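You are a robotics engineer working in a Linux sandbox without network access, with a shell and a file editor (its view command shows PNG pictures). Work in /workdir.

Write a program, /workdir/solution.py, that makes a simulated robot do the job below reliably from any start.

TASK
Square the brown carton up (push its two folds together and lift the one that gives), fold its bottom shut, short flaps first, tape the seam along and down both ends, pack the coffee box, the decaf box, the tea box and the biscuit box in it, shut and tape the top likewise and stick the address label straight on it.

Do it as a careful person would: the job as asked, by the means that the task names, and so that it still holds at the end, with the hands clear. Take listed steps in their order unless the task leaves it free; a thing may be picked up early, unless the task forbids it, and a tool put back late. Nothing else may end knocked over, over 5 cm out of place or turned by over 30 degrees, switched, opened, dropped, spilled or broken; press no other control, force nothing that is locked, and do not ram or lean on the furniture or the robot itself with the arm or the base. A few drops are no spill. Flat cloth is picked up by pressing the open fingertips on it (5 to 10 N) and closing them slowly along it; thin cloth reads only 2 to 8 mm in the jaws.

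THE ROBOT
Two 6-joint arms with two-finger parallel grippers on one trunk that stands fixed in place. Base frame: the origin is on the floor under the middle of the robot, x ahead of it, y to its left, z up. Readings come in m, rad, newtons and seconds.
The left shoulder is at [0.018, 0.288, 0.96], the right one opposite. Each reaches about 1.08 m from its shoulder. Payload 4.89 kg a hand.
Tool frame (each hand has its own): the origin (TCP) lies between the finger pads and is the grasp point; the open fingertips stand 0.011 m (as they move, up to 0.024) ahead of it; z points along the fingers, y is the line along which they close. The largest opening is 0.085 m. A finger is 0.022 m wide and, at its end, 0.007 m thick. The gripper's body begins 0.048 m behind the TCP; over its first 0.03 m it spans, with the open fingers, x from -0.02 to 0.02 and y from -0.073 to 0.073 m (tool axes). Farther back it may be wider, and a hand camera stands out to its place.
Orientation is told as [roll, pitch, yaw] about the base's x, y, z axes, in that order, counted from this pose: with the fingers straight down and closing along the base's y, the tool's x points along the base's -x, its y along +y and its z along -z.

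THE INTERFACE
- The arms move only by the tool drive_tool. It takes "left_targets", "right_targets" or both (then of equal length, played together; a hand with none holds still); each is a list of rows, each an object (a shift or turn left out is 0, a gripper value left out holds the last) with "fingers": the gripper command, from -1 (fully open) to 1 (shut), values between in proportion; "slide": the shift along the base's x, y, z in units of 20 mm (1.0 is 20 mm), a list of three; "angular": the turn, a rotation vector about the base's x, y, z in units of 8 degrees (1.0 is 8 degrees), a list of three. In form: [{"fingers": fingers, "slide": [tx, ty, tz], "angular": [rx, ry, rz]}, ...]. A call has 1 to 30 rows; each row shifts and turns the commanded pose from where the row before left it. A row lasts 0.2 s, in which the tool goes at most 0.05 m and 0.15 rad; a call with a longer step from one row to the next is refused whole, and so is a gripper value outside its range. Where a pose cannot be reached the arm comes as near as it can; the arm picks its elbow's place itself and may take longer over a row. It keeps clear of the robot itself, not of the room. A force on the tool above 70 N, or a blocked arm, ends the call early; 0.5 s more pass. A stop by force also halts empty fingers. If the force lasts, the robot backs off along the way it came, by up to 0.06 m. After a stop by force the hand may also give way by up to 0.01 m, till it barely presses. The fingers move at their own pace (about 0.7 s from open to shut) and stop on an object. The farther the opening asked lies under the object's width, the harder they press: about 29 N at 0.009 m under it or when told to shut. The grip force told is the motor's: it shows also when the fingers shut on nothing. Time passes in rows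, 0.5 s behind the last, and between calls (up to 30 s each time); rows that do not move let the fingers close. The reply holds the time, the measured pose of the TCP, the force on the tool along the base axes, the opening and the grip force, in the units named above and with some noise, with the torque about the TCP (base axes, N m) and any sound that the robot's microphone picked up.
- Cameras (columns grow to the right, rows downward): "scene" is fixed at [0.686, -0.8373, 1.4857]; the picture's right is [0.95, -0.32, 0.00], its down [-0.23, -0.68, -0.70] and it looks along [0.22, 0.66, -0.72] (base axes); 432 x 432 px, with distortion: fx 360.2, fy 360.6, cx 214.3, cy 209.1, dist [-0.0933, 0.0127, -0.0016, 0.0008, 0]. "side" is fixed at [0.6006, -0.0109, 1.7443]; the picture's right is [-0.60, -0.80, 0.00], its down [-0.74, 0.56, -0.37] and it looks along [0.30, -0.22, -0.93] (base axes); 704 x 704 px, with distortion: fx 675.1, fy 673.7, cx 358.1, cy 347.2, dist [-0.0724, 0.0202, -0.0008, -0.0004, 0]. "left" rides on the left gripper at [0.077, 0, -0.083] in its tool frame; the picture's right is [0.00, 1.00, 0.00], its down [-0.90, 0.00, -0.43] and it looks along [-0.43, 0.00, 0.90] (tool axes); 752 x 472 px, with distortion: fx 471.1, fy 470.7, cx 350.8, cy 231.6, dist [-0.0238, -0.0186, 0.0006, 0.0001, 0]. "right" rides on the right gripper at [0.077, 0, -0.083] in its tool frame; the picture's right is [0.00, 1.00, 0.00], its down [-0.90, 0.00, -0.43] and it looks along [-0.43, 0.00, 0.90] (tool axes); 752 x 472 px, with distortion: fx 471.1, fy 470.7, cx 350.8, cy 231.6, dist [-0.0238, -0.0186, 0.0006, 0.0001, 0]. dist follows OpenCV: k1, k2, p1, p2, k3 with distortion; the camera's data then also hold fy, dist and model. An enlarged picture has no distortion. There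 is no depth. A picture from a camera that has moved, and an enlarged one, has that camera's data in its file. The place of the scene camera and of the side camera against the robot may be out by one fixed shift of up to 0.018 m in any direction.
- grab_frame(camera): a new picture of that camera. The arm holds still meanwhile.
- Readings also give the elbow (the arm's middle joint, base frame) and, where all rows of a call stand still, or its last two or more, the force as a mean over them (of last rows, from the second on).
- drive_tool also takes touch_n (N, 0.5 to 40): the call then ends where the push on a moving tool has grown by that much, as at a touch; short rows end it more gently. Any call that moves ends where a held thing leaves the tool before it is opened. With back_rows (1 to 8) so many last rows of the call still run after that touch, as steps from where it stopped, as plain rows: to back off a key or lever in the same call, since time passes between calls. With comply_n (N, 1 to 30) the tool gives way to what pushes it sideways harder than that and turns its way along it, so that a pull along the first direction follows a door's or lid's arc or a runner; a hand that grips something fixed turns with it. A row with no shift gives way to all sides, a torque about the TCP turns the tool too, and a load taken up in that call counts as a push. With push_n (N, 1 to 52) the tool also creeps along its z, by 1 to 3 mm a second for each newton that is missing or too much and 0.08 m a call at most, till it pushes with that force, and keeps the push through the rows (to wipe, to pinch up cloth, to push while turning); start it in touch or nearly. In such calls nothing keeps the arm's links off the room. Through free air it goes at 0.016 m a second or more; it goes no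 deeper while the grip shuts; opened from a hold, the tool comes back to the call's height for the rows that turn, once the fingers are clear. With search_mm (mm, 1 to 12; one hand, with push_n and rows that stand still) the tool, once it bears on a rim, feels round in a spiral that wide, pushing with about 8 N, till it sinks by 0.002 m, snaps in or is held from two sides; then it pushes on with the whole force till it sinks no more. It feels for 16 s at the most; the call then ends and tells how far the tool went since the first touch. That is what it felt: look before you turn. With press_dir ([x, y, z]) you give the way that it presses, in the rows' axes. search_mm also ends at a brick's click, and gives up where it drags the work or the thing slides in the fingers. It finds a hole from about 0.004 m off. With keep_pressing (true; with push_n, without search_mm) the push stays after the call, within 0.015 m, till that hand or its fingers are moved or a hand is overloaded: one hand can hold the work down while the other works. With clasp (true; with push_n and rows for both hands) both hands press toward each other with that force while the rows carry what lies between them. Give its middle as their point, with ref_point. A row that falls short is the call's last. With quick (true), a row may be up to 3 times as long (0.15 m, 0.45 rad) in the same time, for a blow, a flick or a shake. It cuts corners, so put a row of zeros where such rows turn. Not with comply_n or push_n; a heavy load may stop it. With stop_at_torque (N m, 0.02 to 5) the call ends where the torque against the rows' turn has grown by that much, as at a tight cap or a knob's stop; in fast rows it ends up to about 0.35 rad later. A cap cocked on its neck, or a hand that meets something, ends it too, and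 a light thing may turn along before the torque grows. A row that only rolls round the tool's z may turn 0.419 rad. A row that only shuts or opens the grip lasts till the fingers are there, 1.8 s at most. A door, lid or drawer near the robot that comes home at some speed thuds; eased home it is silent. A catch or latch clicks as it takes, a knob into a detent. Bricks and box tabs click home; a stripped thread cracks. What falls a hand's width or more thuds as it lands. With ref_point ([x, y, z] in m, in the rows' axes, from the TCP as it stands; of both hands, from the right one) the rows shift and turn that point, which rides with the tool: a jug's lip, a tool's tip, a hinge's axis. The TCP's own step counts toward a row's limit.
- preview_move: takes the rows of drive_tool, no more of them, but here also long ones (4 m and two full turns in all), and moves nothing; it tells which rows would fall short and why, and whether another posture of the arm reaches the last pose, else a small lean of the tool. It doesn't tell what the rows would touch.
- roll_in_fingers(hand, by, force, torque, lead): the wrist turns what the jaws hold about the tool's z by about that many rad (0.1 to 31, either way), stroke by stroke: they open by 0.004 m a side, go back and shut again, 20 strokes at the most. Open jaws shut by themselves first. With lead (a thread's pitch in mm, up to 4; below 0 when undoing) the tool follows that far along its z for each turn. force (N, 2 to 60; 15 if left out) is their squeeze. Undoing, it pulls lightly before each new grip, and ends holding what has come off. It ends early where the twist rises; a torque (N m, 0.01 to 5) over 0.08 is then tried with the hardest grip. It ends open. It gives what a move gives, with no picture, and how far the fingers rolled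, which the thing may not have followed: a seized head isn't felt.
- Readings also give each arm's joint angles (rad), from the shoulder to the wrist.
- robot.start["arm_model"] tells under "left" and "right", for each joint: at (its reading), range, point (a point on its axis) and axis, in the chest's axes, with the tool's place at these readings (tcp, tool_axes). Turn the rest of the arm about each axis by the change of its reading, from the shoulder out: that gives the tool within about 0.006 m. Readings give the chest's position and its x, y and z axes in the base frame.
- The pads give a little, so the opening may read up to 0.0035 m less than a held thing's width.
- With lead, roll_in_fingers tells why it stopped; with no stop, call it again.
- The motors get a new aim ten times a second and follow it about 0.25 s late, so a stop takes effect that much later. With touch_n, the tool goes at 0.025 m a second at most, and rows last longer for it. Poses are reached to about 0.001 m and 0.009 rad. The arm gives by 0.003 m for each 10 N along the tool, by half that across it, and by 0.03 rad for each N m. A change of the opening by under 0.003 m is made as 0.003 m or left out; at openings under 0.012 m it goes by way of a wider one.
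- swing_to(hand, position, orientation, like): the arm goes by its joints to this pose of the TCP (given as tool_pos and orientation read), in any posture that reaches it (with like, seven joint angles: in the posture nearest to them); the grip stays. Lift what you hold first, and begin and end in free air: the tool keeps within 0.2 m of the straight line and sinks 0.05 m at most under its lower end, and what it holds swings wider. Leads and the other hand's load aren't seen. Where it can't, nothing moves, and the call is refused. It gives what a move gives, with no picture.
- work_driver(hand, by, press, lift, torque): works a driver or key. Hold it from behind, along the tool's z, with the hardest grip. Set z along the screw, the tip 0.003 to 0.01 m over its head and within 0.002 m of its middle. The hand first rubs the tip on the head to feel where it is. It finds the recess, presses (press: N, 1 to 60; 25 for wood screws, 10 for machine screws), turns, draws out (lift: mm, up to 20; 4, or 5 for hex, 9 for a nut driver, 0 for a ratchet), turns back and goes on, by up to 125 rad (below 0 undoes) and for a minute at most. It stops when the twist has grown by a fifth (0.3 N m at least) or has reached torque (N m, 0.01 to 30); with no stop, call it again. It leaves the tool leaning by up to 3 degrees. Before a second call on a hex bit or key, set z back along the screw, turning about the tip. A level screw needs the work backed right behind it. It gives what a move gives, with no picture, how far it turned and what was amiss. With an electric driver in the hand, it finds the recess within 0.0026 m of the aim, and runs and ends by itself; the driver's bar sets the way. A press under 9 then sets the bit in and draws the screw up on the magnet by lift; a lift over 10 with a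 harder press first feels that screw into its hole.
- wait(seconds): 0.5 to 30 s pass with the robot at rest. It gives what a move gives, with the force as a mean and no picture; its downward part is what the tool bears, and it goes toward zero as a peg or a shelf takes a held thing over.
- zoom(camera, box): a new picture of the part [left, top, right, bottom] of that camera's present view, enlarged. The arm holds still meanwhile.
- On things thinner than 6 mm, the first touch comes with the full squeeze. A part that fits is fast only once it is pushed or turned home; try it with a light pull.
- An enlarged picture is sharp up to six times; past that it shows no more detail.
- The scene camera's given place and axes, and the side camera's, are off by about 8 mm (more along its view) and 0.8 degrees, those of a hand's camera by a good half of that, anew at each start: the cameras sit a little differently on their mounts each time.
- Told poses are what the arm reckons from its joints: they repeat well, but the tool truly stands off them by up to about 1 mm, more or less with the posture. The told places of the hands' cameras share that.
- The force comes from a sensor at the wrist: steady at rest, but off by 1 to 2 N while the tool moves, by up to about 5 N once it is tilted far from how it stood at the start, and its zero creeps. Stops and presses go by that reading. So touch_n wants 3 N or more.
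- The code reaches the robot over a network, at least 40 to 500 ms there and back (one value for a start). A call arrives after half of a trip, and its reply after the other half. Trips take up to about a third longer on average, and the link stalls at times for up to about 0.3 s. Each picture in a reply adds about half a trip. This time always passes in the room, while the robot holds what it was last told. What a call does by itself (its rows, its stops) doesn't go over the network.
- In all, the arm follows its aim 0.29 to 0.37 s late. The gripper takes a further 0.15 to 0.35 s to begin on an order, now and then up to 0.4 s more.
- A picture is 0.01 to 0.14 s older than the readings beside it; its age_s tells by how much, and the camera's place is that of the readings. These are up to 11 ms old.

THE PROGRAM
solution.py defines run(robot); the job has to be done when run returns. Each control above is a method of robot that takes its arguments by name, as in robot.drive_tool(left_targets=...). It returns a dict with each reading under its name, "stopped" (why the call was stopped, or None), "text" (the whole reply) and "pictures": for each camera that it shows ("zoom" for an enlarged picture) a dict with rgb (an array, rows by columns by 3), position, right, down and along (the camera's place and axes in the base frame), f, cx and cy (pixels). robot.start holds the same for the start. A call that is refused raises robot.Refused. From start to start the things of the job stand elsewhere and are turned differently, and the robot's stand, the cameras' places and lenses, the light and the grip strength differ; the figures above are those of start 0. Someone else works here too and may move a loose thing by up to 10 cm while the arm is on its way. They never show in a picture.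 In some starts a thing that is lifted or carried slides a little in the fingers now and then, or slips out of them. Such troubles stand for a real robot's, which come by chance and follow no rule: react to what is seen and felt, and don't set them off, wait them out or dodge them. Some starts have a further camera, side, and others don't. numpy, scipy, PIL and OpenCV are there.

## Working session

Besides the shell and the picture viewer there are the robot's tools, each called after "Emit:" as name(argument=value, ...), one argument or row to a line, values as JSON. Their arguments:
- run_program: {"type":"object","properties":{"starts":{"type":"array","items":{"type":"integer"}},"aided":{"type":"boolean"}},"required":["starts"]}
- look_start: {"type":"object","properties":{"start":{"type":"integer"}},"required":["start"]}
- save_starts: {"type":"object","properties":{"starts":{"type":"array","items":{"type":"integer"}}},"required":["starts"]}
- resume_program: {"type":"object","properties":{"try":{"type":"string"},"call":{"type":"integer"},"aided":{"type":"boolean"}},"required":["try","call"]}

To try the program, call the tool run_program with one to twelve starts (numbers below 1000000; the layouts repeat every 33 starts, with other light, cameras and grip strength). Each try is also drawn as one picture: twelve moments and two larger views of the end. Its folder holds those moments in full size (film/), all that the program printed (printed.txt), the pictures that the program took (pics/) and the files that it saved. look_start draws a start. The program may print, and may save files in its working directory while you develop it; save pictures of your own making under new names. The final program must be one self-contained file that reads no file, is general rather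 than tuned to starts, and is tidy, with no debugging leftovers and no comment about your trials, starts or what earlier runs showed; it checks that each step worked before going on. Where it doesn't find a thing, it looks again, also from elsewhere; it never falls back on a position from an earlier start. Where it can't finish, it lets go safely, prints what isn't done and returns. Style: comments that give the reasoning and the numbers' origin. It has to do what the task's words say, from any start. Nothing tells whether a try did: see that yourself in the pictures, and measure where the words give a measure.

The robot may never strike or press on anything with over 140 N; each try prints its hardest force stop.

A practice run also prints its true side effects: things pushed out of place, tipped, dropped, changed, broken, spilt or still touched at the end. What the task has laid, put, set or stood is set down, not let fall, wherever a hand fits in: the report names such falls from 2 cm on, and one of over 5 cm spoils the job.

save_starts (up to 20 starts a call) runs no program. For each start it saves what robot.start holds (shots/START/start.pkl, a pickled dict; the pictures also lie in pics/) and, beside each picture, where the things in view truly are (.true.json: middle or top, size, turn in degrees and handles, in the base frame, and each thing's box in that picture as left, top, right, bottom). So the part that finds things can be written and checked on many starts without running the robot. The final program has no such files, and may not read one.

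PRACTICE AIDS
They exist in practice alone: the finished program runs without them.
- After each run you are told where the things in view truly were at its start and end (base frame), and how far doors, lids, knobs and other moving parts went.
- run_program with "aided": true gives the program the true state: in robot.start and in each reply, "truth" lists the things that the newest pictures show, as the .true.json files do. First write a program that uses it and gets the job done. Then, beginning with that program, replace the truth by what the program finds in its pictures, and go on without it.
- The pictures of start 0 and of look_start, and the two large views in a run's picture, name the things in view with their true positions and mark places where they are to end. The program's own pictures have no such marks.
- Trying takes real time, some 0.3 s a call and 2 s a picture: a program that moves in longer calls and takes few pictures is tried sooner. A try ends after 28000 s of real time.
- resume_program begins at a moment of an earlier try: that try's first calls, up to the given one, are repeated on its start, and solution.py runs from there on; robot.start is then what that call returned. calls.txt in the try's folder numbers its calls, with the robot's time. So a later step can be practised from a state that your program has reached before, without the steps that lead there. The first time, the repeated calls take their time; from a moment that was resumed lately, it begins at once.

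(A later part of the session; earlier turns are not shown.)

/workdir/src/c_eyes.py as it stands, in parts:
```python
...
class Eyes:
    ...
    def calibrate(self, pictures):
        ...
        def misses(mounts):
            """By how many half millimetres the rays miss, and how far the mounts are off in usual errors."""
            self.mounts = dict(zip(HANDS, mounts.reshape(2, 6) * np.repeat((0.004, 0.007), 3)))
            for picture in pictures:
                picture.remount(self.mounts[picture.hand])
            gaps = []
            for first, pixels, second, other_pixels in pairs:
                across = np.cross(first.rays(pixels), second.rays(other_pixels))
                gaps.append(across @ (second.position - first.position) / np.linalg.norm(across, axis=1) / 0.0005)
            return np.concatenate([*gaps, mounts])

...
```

```bash
cd /workdir && cat dev/hook.py dev/build.py dev/mock.py dev/l
```

```text
# ================================================================ DEVELOPMENT HOOK
import pickle, base64, traceback, time as _time
np.set_printoptions(precision=3, suppress=True, linewidth=200)
def log(*a):
    with open('log.txt', 'a') as f: f.write(' '.join(map(str, a)) + '\n')
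def _mm(v): return '[' + ' '.join(f'{x*1000:.0f}' for x in v) + ']'
def _pl(p): return 'None' if p is None else f'({p.origin[0]:.3f} {p.origin[1]:.3f} {p.yaw:.1f})'
Place.__repr__ = _pl
import sys as _sys, types as _types
_m = _sys.modules['sol'] = _types.ModuleType('sol')
for _c in [v for v in list(globals().values()) if isinstance(v, type) and v.__module__ == __name__]:
    _c.__module__ = 'sol'; setattr(_m, _c.__name__, _c)
class Spy:
    def __init__(s, r, n0):
        s.r, s.n, s.start, s.Refused, s.job, s.truths = r, n0, r.start, r.Refused, None, {}
        s.truth = {t['name']: t for t in r.start.get('truth', [])}
    def __getattr__(s, name):
        def call(**kw):
            out = getattr(s.r, name)(**kw); s.n += 1
            st = [f for f in traceback.extract_stack()[:-1] if f.name not in ('run', '_send', 'follow', 'go', 'shift', 'call', '<module>', 'snap', 'picture', 'dev_steps', '<listcomp>') and f.filename.endswith('solution.py')]
            where = '>'.join(f.name[:10] for f in st[-2:]) + (f':{st[-1].lineno}' if st else '')
            if out.get('pictures'):
                s.truth = {t['name']: t for t in out.get('truth', [])}
                s.truths[s.n] = dict(truth=s.truth, where=where, job=state(s.job), cam=kw.get('camera'))
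                pickle.dump(s.truths, open('truths.pkl', 'wb'))
                log(f'[{s.n}] PIC {kw.get("camera")} {where}')
            elif name == 'drive_tool':
                o = f'[{s.n}] t{out["t"]:.0f} {where}'
                for h in HANDS:
                    if f'{h}_targets' in kw or h in s.job.arms.pressing:
                        p = np.array(out[f'{h}_tool_pos'])
                        o += f' {h[0].upper()}{_mm(p)}e{_mm(p - s.job.arms.aim[h].p)}F[' + ' '.join(f'{x:.0f}' for x in out[f'{h}_wrist_force']) + f']w{out[h + "_gripper_width"]*1000:.1f}'
                extra = [l[:160 if 'reach' in l else 60].replace('the force on the tool changed by as much as was asked', 'TOUCH') for l in out['text'].split('\n') if not l.startswith(('t:', 'left_', 'right_', 'chest', 'stops so far', 'truth', 'left joints', 'right joints'))]
                extra = ['TOUCH' if 'force on the tool changed' in l else l for l in extra]
                log(o + (' >> ' + '; '.join(extra) if extra else ''))
            return out
        return call
def state(job):
    return pickle.dumps(dict(job={k: v for k, v in vars(job).items() if k not in ('arms', 'eyes')}, arms={k: v for k, v in vars(job.arms).items() if k not in ('robot', 'reply')},
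                             eyes={k: v for k, v in vars(job.eyes).items() if k not in ('robot',)}))
def angles(T):
    return ' '.join(''.join(w[0] if w != 'back' else 'k' for w in n.split()[2:]) + f"={t['now']:.0f}" for n, t in sorted(T.items()) if 'now' in t)
def true_place(name, T):
    if name == 'flat':
        c = T.get('brown carton')
        return c and Place((*c['centre'][:2], 0.74), c['yaw'] + 90).shifted(y=-0.075)
    if name == 'gun':
        c = T.get('red tape gun')
        return c and Place((*c['centre'][:2], 0.74), c['yaw']).shifted(-0.0855, -0.017)
    c = T.get('address label' if name == 'label' else name + ' box')
    return c and Place((*c['centre'][:2], 0.74), c['yaw'] + (90 if name == 'label' else 0))
def true_carton(T, guess):
    c = T.get('brown carton')
    if not c: return None
    a = [t['now'] if 'back' not in n else 180 - t['now'] for n, t in T.items() if n.endswith('wall') and 'now' in t]
    a = a[0] if a else 90
    yaw = guess.yaw + wrap(c['yaw'] + 90 - guess.yaw, 180)
    P = Place((*c['centre'][:2], 0.74), yaw); z = c['centre'][2] - 0.74
    if z < 0.01 or z > 0.14: return P.shifted(y=-0.075 * cos(a))
    return P.shifted((1 if z > 0.09 else -1) * (0.075 * sin(a) + 0.0017), -0.075 * cos(a))
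def _err(p, t, period=180): return 'None' if p is None else '?' if t is None else 'err %.0f,%.0f,%.1f' % (*(p.origin - t.origin)[:2] * 1000, wrap(p.yaw - t.yaw, period))
_Eyes = Eyes
class LogEyes(_Eyes):
    def picture(s, *a):
        p = _Eyes.picture(s, *a); p.truth = dict(s.robot.truth); return p
    def _T(s, pics): return {k: v for p in pics for k, v in p.truth.items()}
    def calibrate(s, p):
        n = _Eyes.calibrate(s, p); log('   calibrate', n, {h: (_mm(m[:3]), np.degrees(m[3:]).round(2)) for h, m in s.mounts.items()}); return n
    def bench(s, p):
        b = _Eyes.bench(s, p); log('   bench', b and (b.place, b.low, b.high)); return b
    def find(s, name, pics, area):
        p = _Eyes.find(s, name, pics, area); log('   find', name, p, _err(p, true_place(name, s._T(pics))), np.round(s.last, 2)); return p
    def carton(s, pics, guess, shapes):
        T = s._T(pics); r = _Eyes.carton(s, pics, guess, shapes); t = true_carton(T, guess)
        log('   carton', guess, '->', r and f'{r[0]} {r[1][0]} {np.round(r[1][1:])} {_err(r[0], t)}', np.round(s.last, 2), angles(T)); return r
def dev_steps(job, spy, first, last):
    for k, (name, step) in list(enumerate(job.steps()))[first:last + 1]:
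        log(f'=== step {k} {name} at call {spy.n}'); open(f'state_{k}.pkl', 'wb').write(state(job))
        step()
    log(f'=== step {last + 1} END at call {spy.n}'); open(f'state_{last + 1}.pkl', 'wb').write(state(job))
def run(robot):
    global Eyes
    Eyes = LogEyes
    spy = Spy(robot, DEV['call']); spy.job = job = Job(spy)
    if DEV['state']:
        st = pickle.loads(base64.b64decode(DEV['state']))
        vars(job).update(st['job']); vars(job.arms).update(st['arms']); vars(job.eyes).update(st['eyes'])
    try:
        if 'experiment' in globals(): experiment(job, spy)
        else: dev_steps(job, spy, DEV['first'], DEV['last'])
    except Exception:
        log(traceback.format_exc()[-900:])
"""build.py final | dev [--eyes] [--from RUN STEP] [--last K] [--exp file]"""
import sys,glob,re,base64,pickle,py_compile
a=sys.argv[1:]
src=''.join(open(f).read() for f in sorted(glob.glob('/workdir/src/[a-z]_*.py')))
if a[0]=='dev':
    D=dict(truth='--eyes' not in a,call=0,state='',first=0,last=int(a[a.index('--last')+1]) if '--last' in a else 99)
    if '--from' in a:
        r,k=a[a.index('--from')+1:][:2]; d=glob.glob(f'/workdir/runs/{r}*')[0]
        D['call']=int(re.search(rf'=== step {k} .* at call (\d+)',open(d+'/log.txt').read()).group(1)); D['first']=int(k)
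        D['state']=base64.b64encode(open(f'{d}/state_{k}.pkl','rb').read()).decode()
        print('resume',d,'call',D['call'])
    L=pickle.load(open('/workdir/dev/lay2.pkl','rb')); L={i:dict(edge=float(l['edge']),left=float(l['left']),right=float(l['right']),flat=[float(x) for x in l['flat']]) for i,l in L.items()}
    src+=open('/workdir/dev/hook.py').read()+f'\nDEV={D!r}\nLAYOUTS={L!r}\n'
    if '--exp' in a: src+=open(a[a.index('--exp')+1]).read()
open('/workdir/solution.py','w').write(src); py_compile.compile('/workdir/solution.py',doraise=True)
"""Runs solution.py against a dumb stand-in, to catch slips of the pen before a real try."""
import sys,os,runpy,numpy as np; sys.path.insert(0,'/workdir/dev')
from common import *
from scipy.spatial.transform import Rotation as R
class Mock:
    class Refused(Exception): pass
    def __init__(s,i):
        s.start=load(i); s.T=list(truth(i).values()); s.start['truth']=s.T; s.s={k:v for k,v in s.start.items() if k not in('pictures','truth')}; s.s['text']=''; s.n=0
    def grab_frame(s,camera): return dict(s.s,pictures={camera:s.start['pictures'][camera]},truth=s.T)
    def drive_tool(s,touch_n=None,**k):
        s.n+=1
        if s.n>int(os.environ.get('N',60)): raise RuntimeError('enough')
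        for h in ('left','right'):
            rows=k.get(h+'_targets',[]); assert len(rows)<=30
            for r in rows[:max(1,len(rows)*3//4)] if touch_n==4 else rows:
                assert np.linalg.norm(r['slide'])*0.02<=0.05 and np.radians(np.linalg.norm(r['angular'])*8)<=0.15,r
                s.s[h+'_tool_pos']=list(np.array(s.s[h+'_tool_pos'])+np.array(r['slide'])*0.02)
                s.s[h+'_orientation']=list((R.from_rotvec(np.radians(r['angular'])*8)*R.from_euler('xyz',s.s[h+'_orientation'])).as_euler('xyz'))
                if 'fingers' in r: assert -1<=r['fingers']<=1; s.s[h+'_gripper_width']=(1-r['fingers'])/2*0.085
        return dict(s.s,text='stopped in row 3 (left hand): the force on the tool changed' if touch_n==4 else '',stopped=None)
os.makedirs('/tmp/mk',exist_ok=True); os.chdir('/tmp/mk'); os.system('rm -f /tmp/mk/*')
runpy.run_path('/workdir/solution.py')['run'](Mock(int(sys.argv[1]) if sys.argv[1:] else 10))
os.system('tail -%s log.txt | cut -c1-200'%os.environ.get('T',8))
#!/bin/bash
d=$(ls -dt /workdir/runs/*/ | head -1); echo $d; cut -c1-${W:-210} $d/log.txt | tail -${1:-40}
```

```bash
cd /workdir && python3 - <<'E'
import re
p='src/c_eyes.py'; s=open(p).read()
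s=s.replace("/ np.linalg.norm(across, axis=1) / 0.0005)","/ (np.linalg.norm(across, axis=1) + 1e-6) / 0.0005)")
open(p,'w').write(s)
E
python3 dev/build.py dev && N=40 T=12 timeout 500 python3 dev/mock.py 4
```

```text
    step()
    ~~~~^^
  File "/workdir/solution.py", line 1464, in prepare
    self.survey()
    ~~~~~~~~~~~^^
  File "/workdir/solution.py", line 864, in survey
    self.take_stock(pictures)
    ~~~~~~~~~~~~~~~^^^^^^^^^^
  File "/workdir/solution.py", line 886, in take_stock
    raise Trouble("not found: " + ", ".join(name for name in things if not things[name]))
sol.Trouble: not found: flat, gun, label, coffee, decaf, tea, biscuit
```

Emit:
run_program(
  starts=[4],
  aided=true,
)

```text
start 4: the program ran to its end; ended at 917 s after 338 calls; force stops 0; side effects: parcel label is still touched; picture: runs/039_start4/film.png
truly, at the start (base frame, m): brown carton middle [0.76, -0.219, 0.742], turned -75.0 degrees; coffee box middle [0.688, -0.051, 0.761], turned -176.0 degrees; brown carton inside top [0.716, -0.231, 0.818], turned -75.0 degrees; decaf box middle [0.692, 0.048, 0.761], turned -159.0 degrees; tea box middle [0.833, 0.017, 0.76], turned 64.0 degrees; biscuit box middle [0.955, 0.156, 0.759], turned -136.0 degrees; address label middle [0.987, -0.008, 0.815], turned -80.0 degrees; brown carton back bottom flap middle [0.713, -0.387, 0.751], turned to 0.0 degrees (shut 90.0, open 0.0); brown carton front bottom flap middle [0.674, -0.242, 0.742], turned to 0.0 degrees (shut 90.0, open 0.0); brown carton left bottom flap middle [0.668, -0.208, 0.748], turned to 0.0 degrees (shut 90.0, open 0.0); brown carton back wall middle [0.799, -0.364, 0.751], turned to 178.0 degrees (shut 90.0, open 0.0); brown carton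 left wall middle [0.75, -0.185, 0.748], turned to 2.0 degrees (shut 90.0, open 0.0); brown carton back top flap middle [0.885, -0.34, 0.751], turned to 0.0 degrees (shut 90.0, open 0.0); brown carton front top flap middle [0.845, -0.196, 0.742], turned to 0.0 degrees (shut 90.0, open 0.0); brown carton left top flap middle [0.832, -0.163, 0.748], turned to 0.0 degrees (shut 90.0, open 0.0); red tape gun middle [0.797, -0.607, 0.769], turned -2.0 degrees
truly, at the end (base frame, m): brown carton middle [0.753, -0.149, 0.792], turned -72.0 degrees; coffee box middle [0.662, -0.123, 0.768], turned -72.0 degrees; brown carton inside top [0.68, -0.173, 0.748], turned -72.0 degrees; decaf box middle [0.696, -0.22, 0.768], turned 108.0 degrees; tea box middle [0.664, -0.123, 0.809], turned 108.0 degrees; biscuit box middle [0.695, -0.221, 0.808], turned 108.0 degrees; address label middle [0.645, -0.193, 0.877], turned -163.0 degrees; brown carton left top flap middle [0.658, -0.104, 0.839], turned to 90.0 degrees (shut 90.0, open 0.0); brown carton back top flap middle [0.644, -0.187, 0.843], turned to 90.3 degrees (shut 90.0, open 0.0); brown carton front top flap middle [0.717, -0.161, 0.843], turned to 90.3 degrees (shut 90.0, open 0.0); brown carton left wall middle [0.645, -0.068, 0.792], turned to 89.0 degrees (shut 90.0, open 0.0); brown carton back wall middle [0.607, -0.199, 0.792], turned to 91.0 degrees (shut 90.0, open 0.0); brown carton right top flap middle [0.702, -0.244, 0.839], turned to 90.0 degrees (shut 90.0, open 0.0); brown carton left bottom flap middle [0.658, -0.104, 0.745], turned to 89.7 degrees (shut 90.0, open 0.0); brown carton back bottom flap middle [0.644, -0.187, 0.742], turned to 90.0 degrees (shut 90.0, open 0.0); brown carton front bottom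 flap middle [0.717, -0.161, 0.742], turned to 90.0 degrees (shut 90.0, open 0.0)
truly, parts that move: brown carton back bottom flap turns from 90 (shut) to 0 (open) degrees: 0 at the start, -0.4 to 90.3 on the way, 90 at the end; brown carton front bottom flap turns from 90 (shut) to 0 (open) degrees: 0 at the start, 0 to 90.3 on the way, 90 at the end; brown carton left bottom flap turns from 90 (shut) to 0 (open) degrees: 0 at the start, 0 to 132.4 on the way, 89.7 at the end; brown carton back wall turns from 90 (shut) to 0 (open) degrees: 178 at the start, 86.5 to 178 on the way, 91 at the end; brown carton left wall turns from 90 (shut) to 0 (open) degrees: 2 at the start, 2 to 93.5 on the way, 89 at the end; brown carton back top flap turns from 90 (shut) to 0 (open) degrees: 0 at the start, -0.1 to 90.3 on the way, 90.3 at the end; brown carton front top flap turns from 90 (shut) to 0 (open) degrees: 0 at the start, 0 to 90.3 on the way, 90.3 at the end; brown carton left top flap turns from 90 (shut) to 0 (open) degrees: 0 at the start, 0 to 90 on the way, 90 at the end
```

View /workdir/runs/039_start4/film.png

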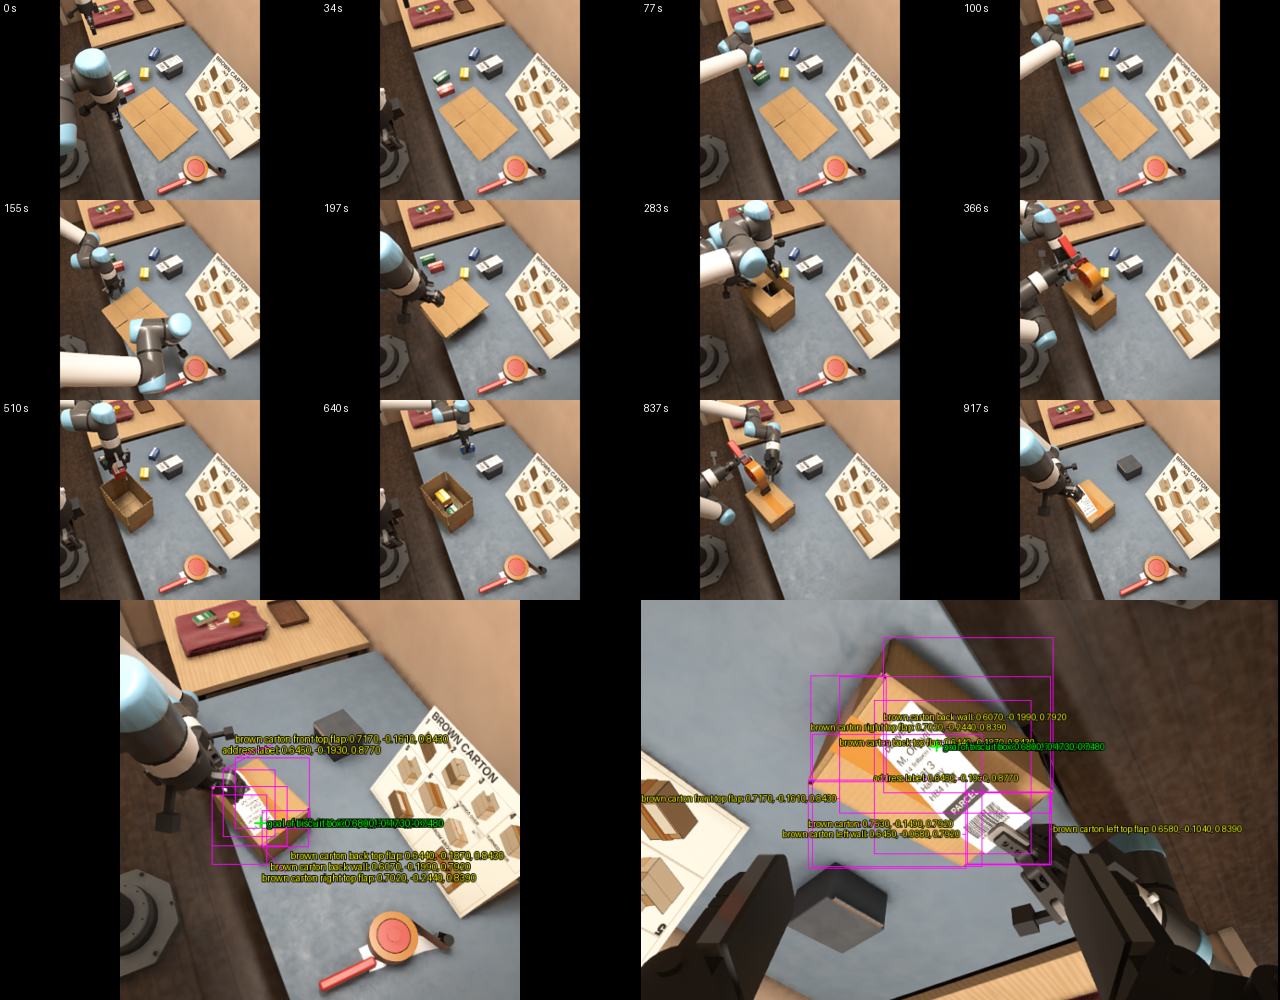

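```bash
cd /workdir; grep -E "^===|find |carton |calib|bench|heard|Trace|Error" runs/039_start4/log.txt | cut -c1-190; ls runs/039_start4/pics | tail -12
```

```text
=== step 0 find the things at call 0
   calibrate 1137 {'left': ('[-6 -7 -7]', array([-0.33,  0.62, -0.26])), 'right': ('[3 -3 -6]', array([-0.8 ,  0.29, -0.06]))}
   bench ((0.580 0.000 0.0), array([ 0.   , -0.844, -0.04 ]), array([0.8  , 0.372, 0.   ]))
   find flat (0.781 -0.292 15.8) err 1,-1,0.8 [1.53 0.97]
   find gun (0.712 -0.621 358.2) err 1,-0,0.2 [1.06 0.96]
   find label (0.989 -0.007 9.6) err 2,1,-0.4 [1.31 0.84]
   find coffee (0.688 -0.050 4.5) err -0,1,0.5 [1.06 0.91]
   find decaf (0.692 0.050 20.5) err 0,2,-0.5 [1.02 0.86]
   find tea (0.834 0.019 64.5) err 1,2,0.5 [1.03 0.91]
   find biscuit (0.959 0.159 43.8) err 4,3,-0.2 [0.95 0.74]
=== step 1 square the carton at call 17
   find coffee (0.684 -0.050 4.4) err -4,1,0.4 [1.27 0.88]
   find decaf (0.690 0.047 20.5) err -2,-1,-0.5 [1.26 0.92]
   carton (0.781 -0.292 15.8) -> (0.779 -0.291 15.4) flat [90.  0.  0.  0.] err -0,1,0.4 0.82 kbf=0 ktf=0 kw=178 fbf=0 ftf=0 lbf=0 ltf=0 lw=2
   carton (0.692 -0.252 17.0) -> (0.695 -0.253 17.0) flat [90.  0.  0.  0.] err 0,1,0.0 0.97 kbf=0 ktf=0 kw=178 fbf=0 ftf=0 lbf=0 ltf=0 lw=2
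   carton (0.680 -0.203 17.0) -> (0.680 -0.201 16.9) tube [59.  0.  0.  0.] err -0,1,-0.1 0.97 kbf=0 ktf=0 kw=120 fbf=0 ftf=0 lbf=0 ltf=0 lw=60 rbf=-0 rtf=-0 rw=60
=== step 2 stand it up at call 72
=== step 3 fold the bottom at call 78
   carton (0.670 -0.180 17.0) -> (0.672 -0.178 19.0) inverted [78.  0.  1.  1.] err 1,2,0.0 0.84 kbf=-0 ktf=-0 kw=102 fbf=0 ftf=1 lbf=0 ltf=0 lw=78 rbf=1 rtf=-0 rw=78
   carton (0.672 -0.178 19.0) -> (0.686 -0.175 21.0) inverted [90. 88. 48. 46.] err 2,1,0.0 0.86 kbf=44 ktf=1 kw=91 fbf=45 ftf=0 lbf=87 ltf=0 lw=89 rbf=87 rtf=-0 rw=89
=== step 4 tape the bottom at call 112
   find gun (0.708 -0.621 -2.0) err -3,0,0.0 [1.29 0.96]
[127] t356 lay_tape>drive:1353 L[653 -89 937]e[0 -0 11]F[-0 -2 21]w67.5 R[697 -215 1114]e[-1 0 1]F[5 -3 -6]w22.1 >> heard: rip, rip
[130] t362 lay_tape>drive:1353 L[653 -89 937]e[-0 -0 11]F[-0 -1 21]w67.5 R[666 -134 1094]e[0 0 1]F[4 -4 -2]w22.1 >> heard: rip
[137] t379 lay_tape>drive:1353 L[731 -66 940]e[1 1 9]F[-3 1 21]w0.0 R[636 -57 1077]e[-1 0 1]F[4 -3 -2]w22.1 >> heard: rip, rip
[139] t383 lay_tape>drive:1353 L[731 -66 940]e[1 1 9]F[-3 1 21]w0.0 R[618 -10 1077]e[-1 0 1]F[4 -3 -2]w22.1 >> heard: rip, rip
[141] t386 lay_tape>drive:1353 L[731 -66 940]e[1 1 9]F[-3 1 21]w0.0 R[599 37 1077]e[-2 0 1]F[5 -3 -3]w22.1 >> heard: rip, rip
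[144] t392 lay_tape>drive:1353 L[732 -66 940]e[1 1 9]F[-2 1 21]w0.0 R[593 56 1061]e[-1 1 -0]F[4 -0 -7]w22.1 >> heard: rip
[147] t396 lay_tape>bear:350 L[732 -66 940]e[1 1 9]F[-1 -1 21]w0.0 R[595 50 1057]e[-1 2 0]F[3 2 -7]w22.7 >> heard: rip
[149] t400 lay_tape>drive:1353 L[732 -66 940]e[1 1 9]F[-1 -1 22]w0.0 R[594 49 1016]e[-2 1 1]F[3 2 -7]w22.7 >> heard: rip
[150] t407 lay_tape>drive:1353 L[732 -66 940]e[1 1 9]F[-2 -0 22]w0.0 R[678 -166 1185]e[-1 1 0]F[4 -2 -8]w22.1 >> heard: snap
   carton (0.686 -0.175 21.0) -> (0.685 -0.175 20.8) inverted [90. 90. 92. 92.] err 1,1,-0.2 0.93 kbf=90 kw=91 fbf=90 ftf=0 lbf=90 ltf=0 lw=89 rbf=90 rw=89
=== step 5 turn it over at call 160
=== step 6 pack the boxes at call 172
   carton (0.670 -0.180 17.0) -> (0.672 -0.177 17.0) upright [90.  0.  2.  3.] err 1,3,0.0 0.95 kbf=90 ktf=1 kw=91 fbf=90 ftf=0 lbf=90 ltf=0 lw=89 rbf=90 rtf=-0 rw=89
   find coffee (0.687 0.148 0.5) err -2,2,0.5 [1.33 0.89]
   find decaf (0.657 0.237 -0.2) err -1,1,-0.2 [1.21 0.91]
   find tea (0.831 0.015 64.4) err -2,-2,0.4 [1.39 0.93]
   find biscuit (0.954 0.154 44.0) err -1,-2,0.0 [0.99 0.85]
   find biscuit (0.911 0.162 0.0) err -1,1,0.0 [1.14 0.83]
=== step 7 fold the top at call 236
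   carton (0.672 -0.177 17.0) -> (0.672 -0.177 17.0) upright [90.  0.  2.  3.] err 2,3,0.0 0.78 kbf=90 ktf=1 kw=91 fbf=90 ftf=0 lbf=90 ltf=0 lw=89 rbf=90 rtf=-0 rw=89
   carton (0.672 -0.177 17.0) -> (0.681 -0.172 18.4) upright [90. 88. 50. 45.] err 0,1,0.4 0.85 ktf=44 kw=91 fbf=90 ftf=41 lbf=90 ltf=87 lw=89 rbf=90 rtf=87 rw=89
=== step 8 tape the top at call 269
   find gun (0.713 -0.619 -1.6) err -3,1,0.4 [1.32 0.97]
[285] t798 lay_tape>bear:350 L[652 -85 863]e[0 -1 11]F[-2 -2 24]w68.0 R[710 -274 994]e[0 -1 0]F[5 -7 -7]w22.4 >> heard: rip
[286] t800 lay_tape>drive:1353 L[652 -85 863]e[0 -1 12]F[-2 -3 23]w68.0 R[689 -211 1042]e[-0 -0 0]F[4 -2 -8]w22.1 >> heard: rip
[288] t804 press_on_t>bear:350 L[652 -85 863]e[0 -1 12]F[-1 -3 23]w68.0 R[684 -195 1037]e[-1 0 4]F[4 -2 2]w22.1 >> heard: rip
[290] t808 lay_tape>drive:1353 L[652 -85 863]e[0 -1 12]F[-1 -3 23]w68.0 R[663 -130 1021]e[0 0 2]F[4 -3 -2]w22.1 >> heard: rip
[299] t828 lay_tape>drive:1353 L[731 -66 865]e[0 0 9]F[-6 0 22]w0.0 R[637 -54 1002]e[-1 -0 1]F[4 -3 -1]w22.1 >> heard: rip, rip
[303] t835 lay_tape>drive:1353 L[731 -66 865]e[0 0 9]F[-6 0 22]w0.0 R[620 -9 1001]e[-2 -0 1]F[5 -3 -1]w22.4 >> heard: rip, rip
[305] t839 lay_tape>drive:1353 L[731 -66 865]e[0 0 9]F[-5 0 22]w0.0 R[605 39 1000]e[-1 -0 1]F[4 -3 -0]w22.4 >> heard: rip
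[307] t843 lay_tape>drive:1353 L[731 -66 865]e[0 0 9]F[-5 -0 22]w0.0 R[598 60 989]e[-2 0 3]F[4 -1 3]w24.1 >> heard: rip
[309] t846 lay_tape>bear:350 L[731 -66 865]e[0 0 9]F[-5 -0 22]w0.0 R[601 52 984]e[-2 0 3]F[3 -0 2]w24.9 >> heard: rip
[313] t853 lay_tape>drive:1353 L[731 -66 865]e[0 0 9]F[-5 0 22]w0.0 R[605 41 943]e[-1 0 3]F[4 -1 4]w31.6 >> heard: rip, rip
[314] t860 lay_tape>drive:1353 L[731 -66 865]e[1 0 9]F[-4 0 22]w0.0 R[676 -175 1108]e[-1 0 0]F[4 -2 -8]w22.1 >> heard: rip, rip, snap
   carton (0.681 -0.172 18.4) -> (0.680 -0.172 18.6) upright [90. 90. 92. 92.] err -0,1,0.6 0.93 kbf=90 ktf=90 kw=91 ftf=90 lbf=90 ltf=90 lw=89 rtf=90 rw=89
=== step 9 stick the label on at call 324
   carton (0.680 -0.172 18.6) -> (0.680 -0.172 18.6) upright [90. 90. 92. 92.] err -0,1,0.6 0.68 kbf=90 ktf=90 kw=91 ftf=90 lbf=90 ltf=90 lw=89 rtf=90 rw=89
   find label (0.985 -0.008 9.9) err -2,0,-0.1 [1.37 0.86]
=== step 100 END at call 338
374_right.json
374_right.png
376_left.json
376_left.png
378_right.json
378_right.png
380_left.json
380_left.png
386_left.json
386_left.png
388_left.json
388_left.png
```

```bash
cd /workdir && awk '/^\[12[0-9]\]|^\[1[34][0-9]\]|^\[150\]|^\[2[789][0-9]\]|^\[3[01][0-9]\]/' runs/039_start4/log.txt | grep -E "lay_tape|press_on" | sed -E 's/ L\[[^R]*R/ R/; s/lay_tape>//' | cut -c1-110; ls runs/039_start4/pics | grep png | tr '\n' ' '; grep PIC runs/039_start4/log.txt | tr '\n' ' ' | sed 's/PIC //g' | cut -c1-1500
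```

```text
[123] t346 travel:825 R[827 -436 988]e[-0 1 -0]F[4 -2 -8]w22.1
[124] t350 travel:825 R[742 -330 1066]e[-0 1 0]F[4 -2 -9]w22.1
[125] t352 tape>lay_tape:1359 R[729 -297 1066]e[-0 1 1]F[4 -2 -8]w22.1
[126] t354 bear:350 R[721 -277 1066]e[0 -1 1]F[5 -7 -6]w22.1
[127] t356 drive:1353 R[697 -215 1114]e[-1 0 1]F[5 -3 -6]w22.1 >> heard: rip, rip
[128] t358 press_on_t>bear:350 R[691 -200 1110]e[-0 1 1]F[5 -3 -3]w22.1
[129] t360 press_on_t>bear:350 R[690 -199 1110]e[-1 1 2]F[5 -2 0]w22.1
[130] t362 drive:1353 R[666 -134 1094]e[0 0 1]F[4 -4 -2]w22.1 >> heard: rip
[131] t364 press_on_t>bear:350 R[666 -134 1094]e[-0 0 1]F[4 -3 -2]w22.1
[132] t366 tape>lay_tape:1373 R[666 -133 1094]e[0 1 1]F[4 -3 -6]w22.1 >> stopped in row 4 (left hand): the hel
[133] t367 _press_aga:361 R[666 -134 1094]e[-0 -0 2]F[4 -2 -1]w22.1
[134] t368 tape>lay_tape:1373 R[666 -134 1094]e[-0 -0 2]F[4 -2 -1]w22.1
[135] t373 travel:825 R[666 -134 1094]e[-0 -0 2]F[4 -2 -1]w22.1
[136] t376 bear:350 R[665 -134 1094]e[-1 -0 2]F[4 -2 -2]w22.1
[137] t379 drive:1353 R[636 -57 1077]e[-1 0 1]F[4 -3 -2]w22.1 >> heard: rip, rip
[138] t380 press_on_t>bear:350 R[636 -57 1077]e[-1 0 1]F[4 -3 -2]w22.1
[139] t383 drive:1353 R[618 -10 1077]e[-1 0 1]F[4 -3 -2]w22.1 >> heard: rip, rip
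[140] t384 press_on_t>bear:350 R[618 -10 1077]e[-1 0 1]F[4 -2 -2]w22.1
[141] t386 drive:1353 R[599 37 1077]e[-2 0 1]F[5 -3 -3]w22.1 >> heard: rip, rip
[142] t388 press_on_t>bear:350 R[599 37 1078]e[-2 0 1]F[4 -3 -3]w22.1
[143] t390 press_on_t>bear:350 R[599 37 1077]e[-2 0 2]F[4 -1 -0]w22.1
[144] t392 drive:1353 R[593 56 1061]e[-1 1 -0]F[4 -0 -7]w22.1 >> heard: rip
[145] t393 bear:350 R[594 52 1058]e[-1 1 1]F[3 2 -7]w22.4
[146] t395 bear:350 R[594 51 1057]e[-2 2 1]F[3 2 -7]w22.7
[147] t396 bear:350 R[595 50 1057]e[-1 2 0]F[3 2 -7]w22.7 >> heard: rip
[148] t398 bear:350 R[595 50 1057]e[-2 2 0]F[2 3 -7]w22.7
[149] t400 drive:1353 R[594 49 1016]e[-2 1 1]F[3 2 -7]w22.7 >> heard: rip
[150] t407 drive:1353 R[678 -166 1185]e[-1 1 0]F[4 -2 -8]w22.1 >> heard: snap
[281] t789 travel:825 R[821 -436 928]e[-1 0 1]F[3 -1 -8]w22.1
[282] t792 travel:825 R[729 -330 995]e[-0 0 1]F[5 -2 -8]w22.1
[283] t794 tape>lay_tape:1359 R[718 -298 995]e[-0 -1 1]F[4 -2 -7]w22.1
[284] t796 bear:350 R[711 -276 994]e[0 -1 1]F[5 -6 -8]w22.1
[285] t798 bear:350 R[710 -274 994]e[0 -1 0]F[5 -7 -7]w22.4 >> heard: rip
[286] t800 drive:1353 R[689 -211 1042]e[-0 -0 0]F[4 -2 -8]w22.1 >> heard: rip
[287] t802 press_on_t>bear:350 R[684 -196 1038]e[-0 -0 1]F[4 -3 -7]w22.1
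[288] t804 press_on_t>bear:350 R[684 -195 1037]e[-1 0 4]F[4 -2 2]w22.1 >> heard: rip
[289] t805 press_on_t>bear:350 R[684 -196 1037]e[-1 0 3]F[4 -2 -1]w22.1
[290] t808 drive:1353 R[663 -130 1021]e[0 0 2]F[4 -3 -2]w22.1 >> heard: rip
[291] t809 press_on_t>bear:350 R[663 -130 1021]e[0 0 2]F[4 -3 -3]w22.1
[292] t811 press_on_t>bear:350 R[662 -130 1020]e[-0 0 3]F[4 -1 0]w22.1
[293] t813 tape>lay_tape:1373 R[663 -130 1020]e[0 1 2]F[4 -2 -5]w22.1 >> stopped in row 4 (left hand): the hel
[294] t814 _press_aga:361 R[662 -130 1020]e[-0 -0 2]F[4 -2 0]w22.1
[295] t815 tape>lay_tape:1373 R[662 -130 1020]e[-0 0 2]F[4 -2 0]w22.1
[296] t821 travel:825 R[662 -130 1019]e[-0 -0 2]F[4 -2 0]w22.1
[297] t824 bear:350 R[662 -130 1019]e[-0 -0 2]F[4 -2 -0]w22.1
[298] t826 bear:350 R[662 -130 1019]e[-1 -0 2]F[4 -2 -0]w22.1
[299] t828 drive:1353 R[637 -54 1002]e[-1 -0 1]F[4 -3 -1]w22.1 >> heard: rip, rip
[300] t830 press_on_t>bear:350 R[636 -54 1002]e[-1 -0 1]F[4 -3 -1]w22.1
[301] t832 press_on_t>bear:350 R[636 -54 1002]e[-1 -0 2]F[4 -3 -1]w22.1
[302] t833 press_on_t>bear:350 R[636 -54 1002]e[-1 0 2]F[4 -2 1]w22.1
[303] t835 drive:1353 R[620 -9 1001]e[-2 -0 1]F[5 -3 -1]w22.4 >> heard: rip, rip
[304] t837 press_on_t>bear:350 R[620 -9 1001]e[-2 -0 1]F[4 -3 -0]w22.4
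[305] t839 drive:1353 R[605 39 1000]e[-1 -0 1]F[4 -3 -0]w22.4 >> heard: rip
[306] t841 press_on_t>bear:350 R[605 39 1000]e[-2 -0 1]F[4 -3 -0]w22.4
[307] t843 drive:1353 R[598 60 989]e[-2 0 3]F[4 -1 3]w24.1 >> heard: rip
[308] t844 bear:350 R[600 55 984]e[-1 0 3]F[4 -0 3]w24.9
[309] t846 bear:350 R[601 52 984]e[-2 0 3]F[3 -0 2]w24.9 >> heard: rip
[310] t848 bear:350 R[602 48 985]e[-2 1 3]F[3 -0 2]w24.9
[311] t849 bear:350 R[604 44 985]e[-1 0 3]F[3 -0 2]w24.9
[312] t851 bear:350 R[604 41 984]e[-1 -0 2]F[4 -0 2]w24.9
[313] t853 drive:1353 R[605 41 943]e[-1 0 3]F[4 -1 4]w31.6 >> heard: rip, rip
[314] t860 drive:1353 R[676 -175 1108]e[-1 0 0]F[4 -2 -8]w22.1 >> heard: rip, rip, snap
[315] t861 tape>lay_tape:1387 L[730 -66 896]e[0 0 0]F[-1 -2 2]w0.0
000_left.png 000_right.png 000_scene.png 000_side.png 002_left.png 005_left.png 007_right.png 012_right.png 016_left.png 018_right.png 027_right.png 041_right.png 056_left.png 059_right.png 070_left.png 072_right.png 093_left.png 095_right.png 105_left.png 107_right.png 141_left.png 143_right.png 145_right.png 195_left.png 197_right.png 213_left.png 215_right.png 217_left.png 232_left.png 247_right.png 259_left.png 269_left.png 282_left.png 284_right.png 314_left.png 316_right.png 318_right.png 372_left.png 374_right.png 376_left.png 378_right.png 380_left.png 386_left.png 388_left.png [2] left survey>look:849 [4] left survey>look:849 [6] right survey>look:849 [9] right survey>look:849 [12] left overview>look:849 [14] right overview>look:849 [20] right move_box>take_box:950 [30] right move_box>take_box:950 [41] left see_carton>look:849 [43] right see_carton>look:849 [52] left see_carton>look:849 [54] right see_carton>look:849 [70] left see_carton>look:849 [72] right see_carton>look:849 [80] left see_carton>look:849 [82] right see_carton>look:849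 [110] left see_carton>look:849 [112] right see_carton>look:849 [114] right take_gun>look:849 [158] left see_carton>look:849 [160] right see_carton>look:849 [174] left see_carton>look:849 [176] right see_carton>look:849 [178] left pack>take_box:950 [192] left pack>take_box:950 [205] right pack>take_box:950 [216] left move_box>take_box:950 [226] left pack>take_box:950 [238] left see_carton>look:849 [240] right see_carton>look:849 [267] left see_carton>look:849 [269] right see_carton>look:849 [271] right take_gun>look:849 [322] left see_carton>look:849 [324] right see_carton>look:849 [326] left see_carton>look:849 [328] right see_carton>look:849 [330] left take_label>look:849 [336] left stick_labe:1457 [338] left stick_labe:1459 
```

```bash
cd /workdir && tail -5 runs/039_start4/calls.txt | cut -c1-150; python3 dev/mont.py 039 2 640 195_ 197_ 372_ 374_ 386_ 388_
```

```text
334 907.7 s drive_tool
335 913.3 s drive_tool
336 913.4 s grab_frame
337 917.3 s drive_tool
338 917.4 s grab_frame
/workdir/runs/039_start4 6
```

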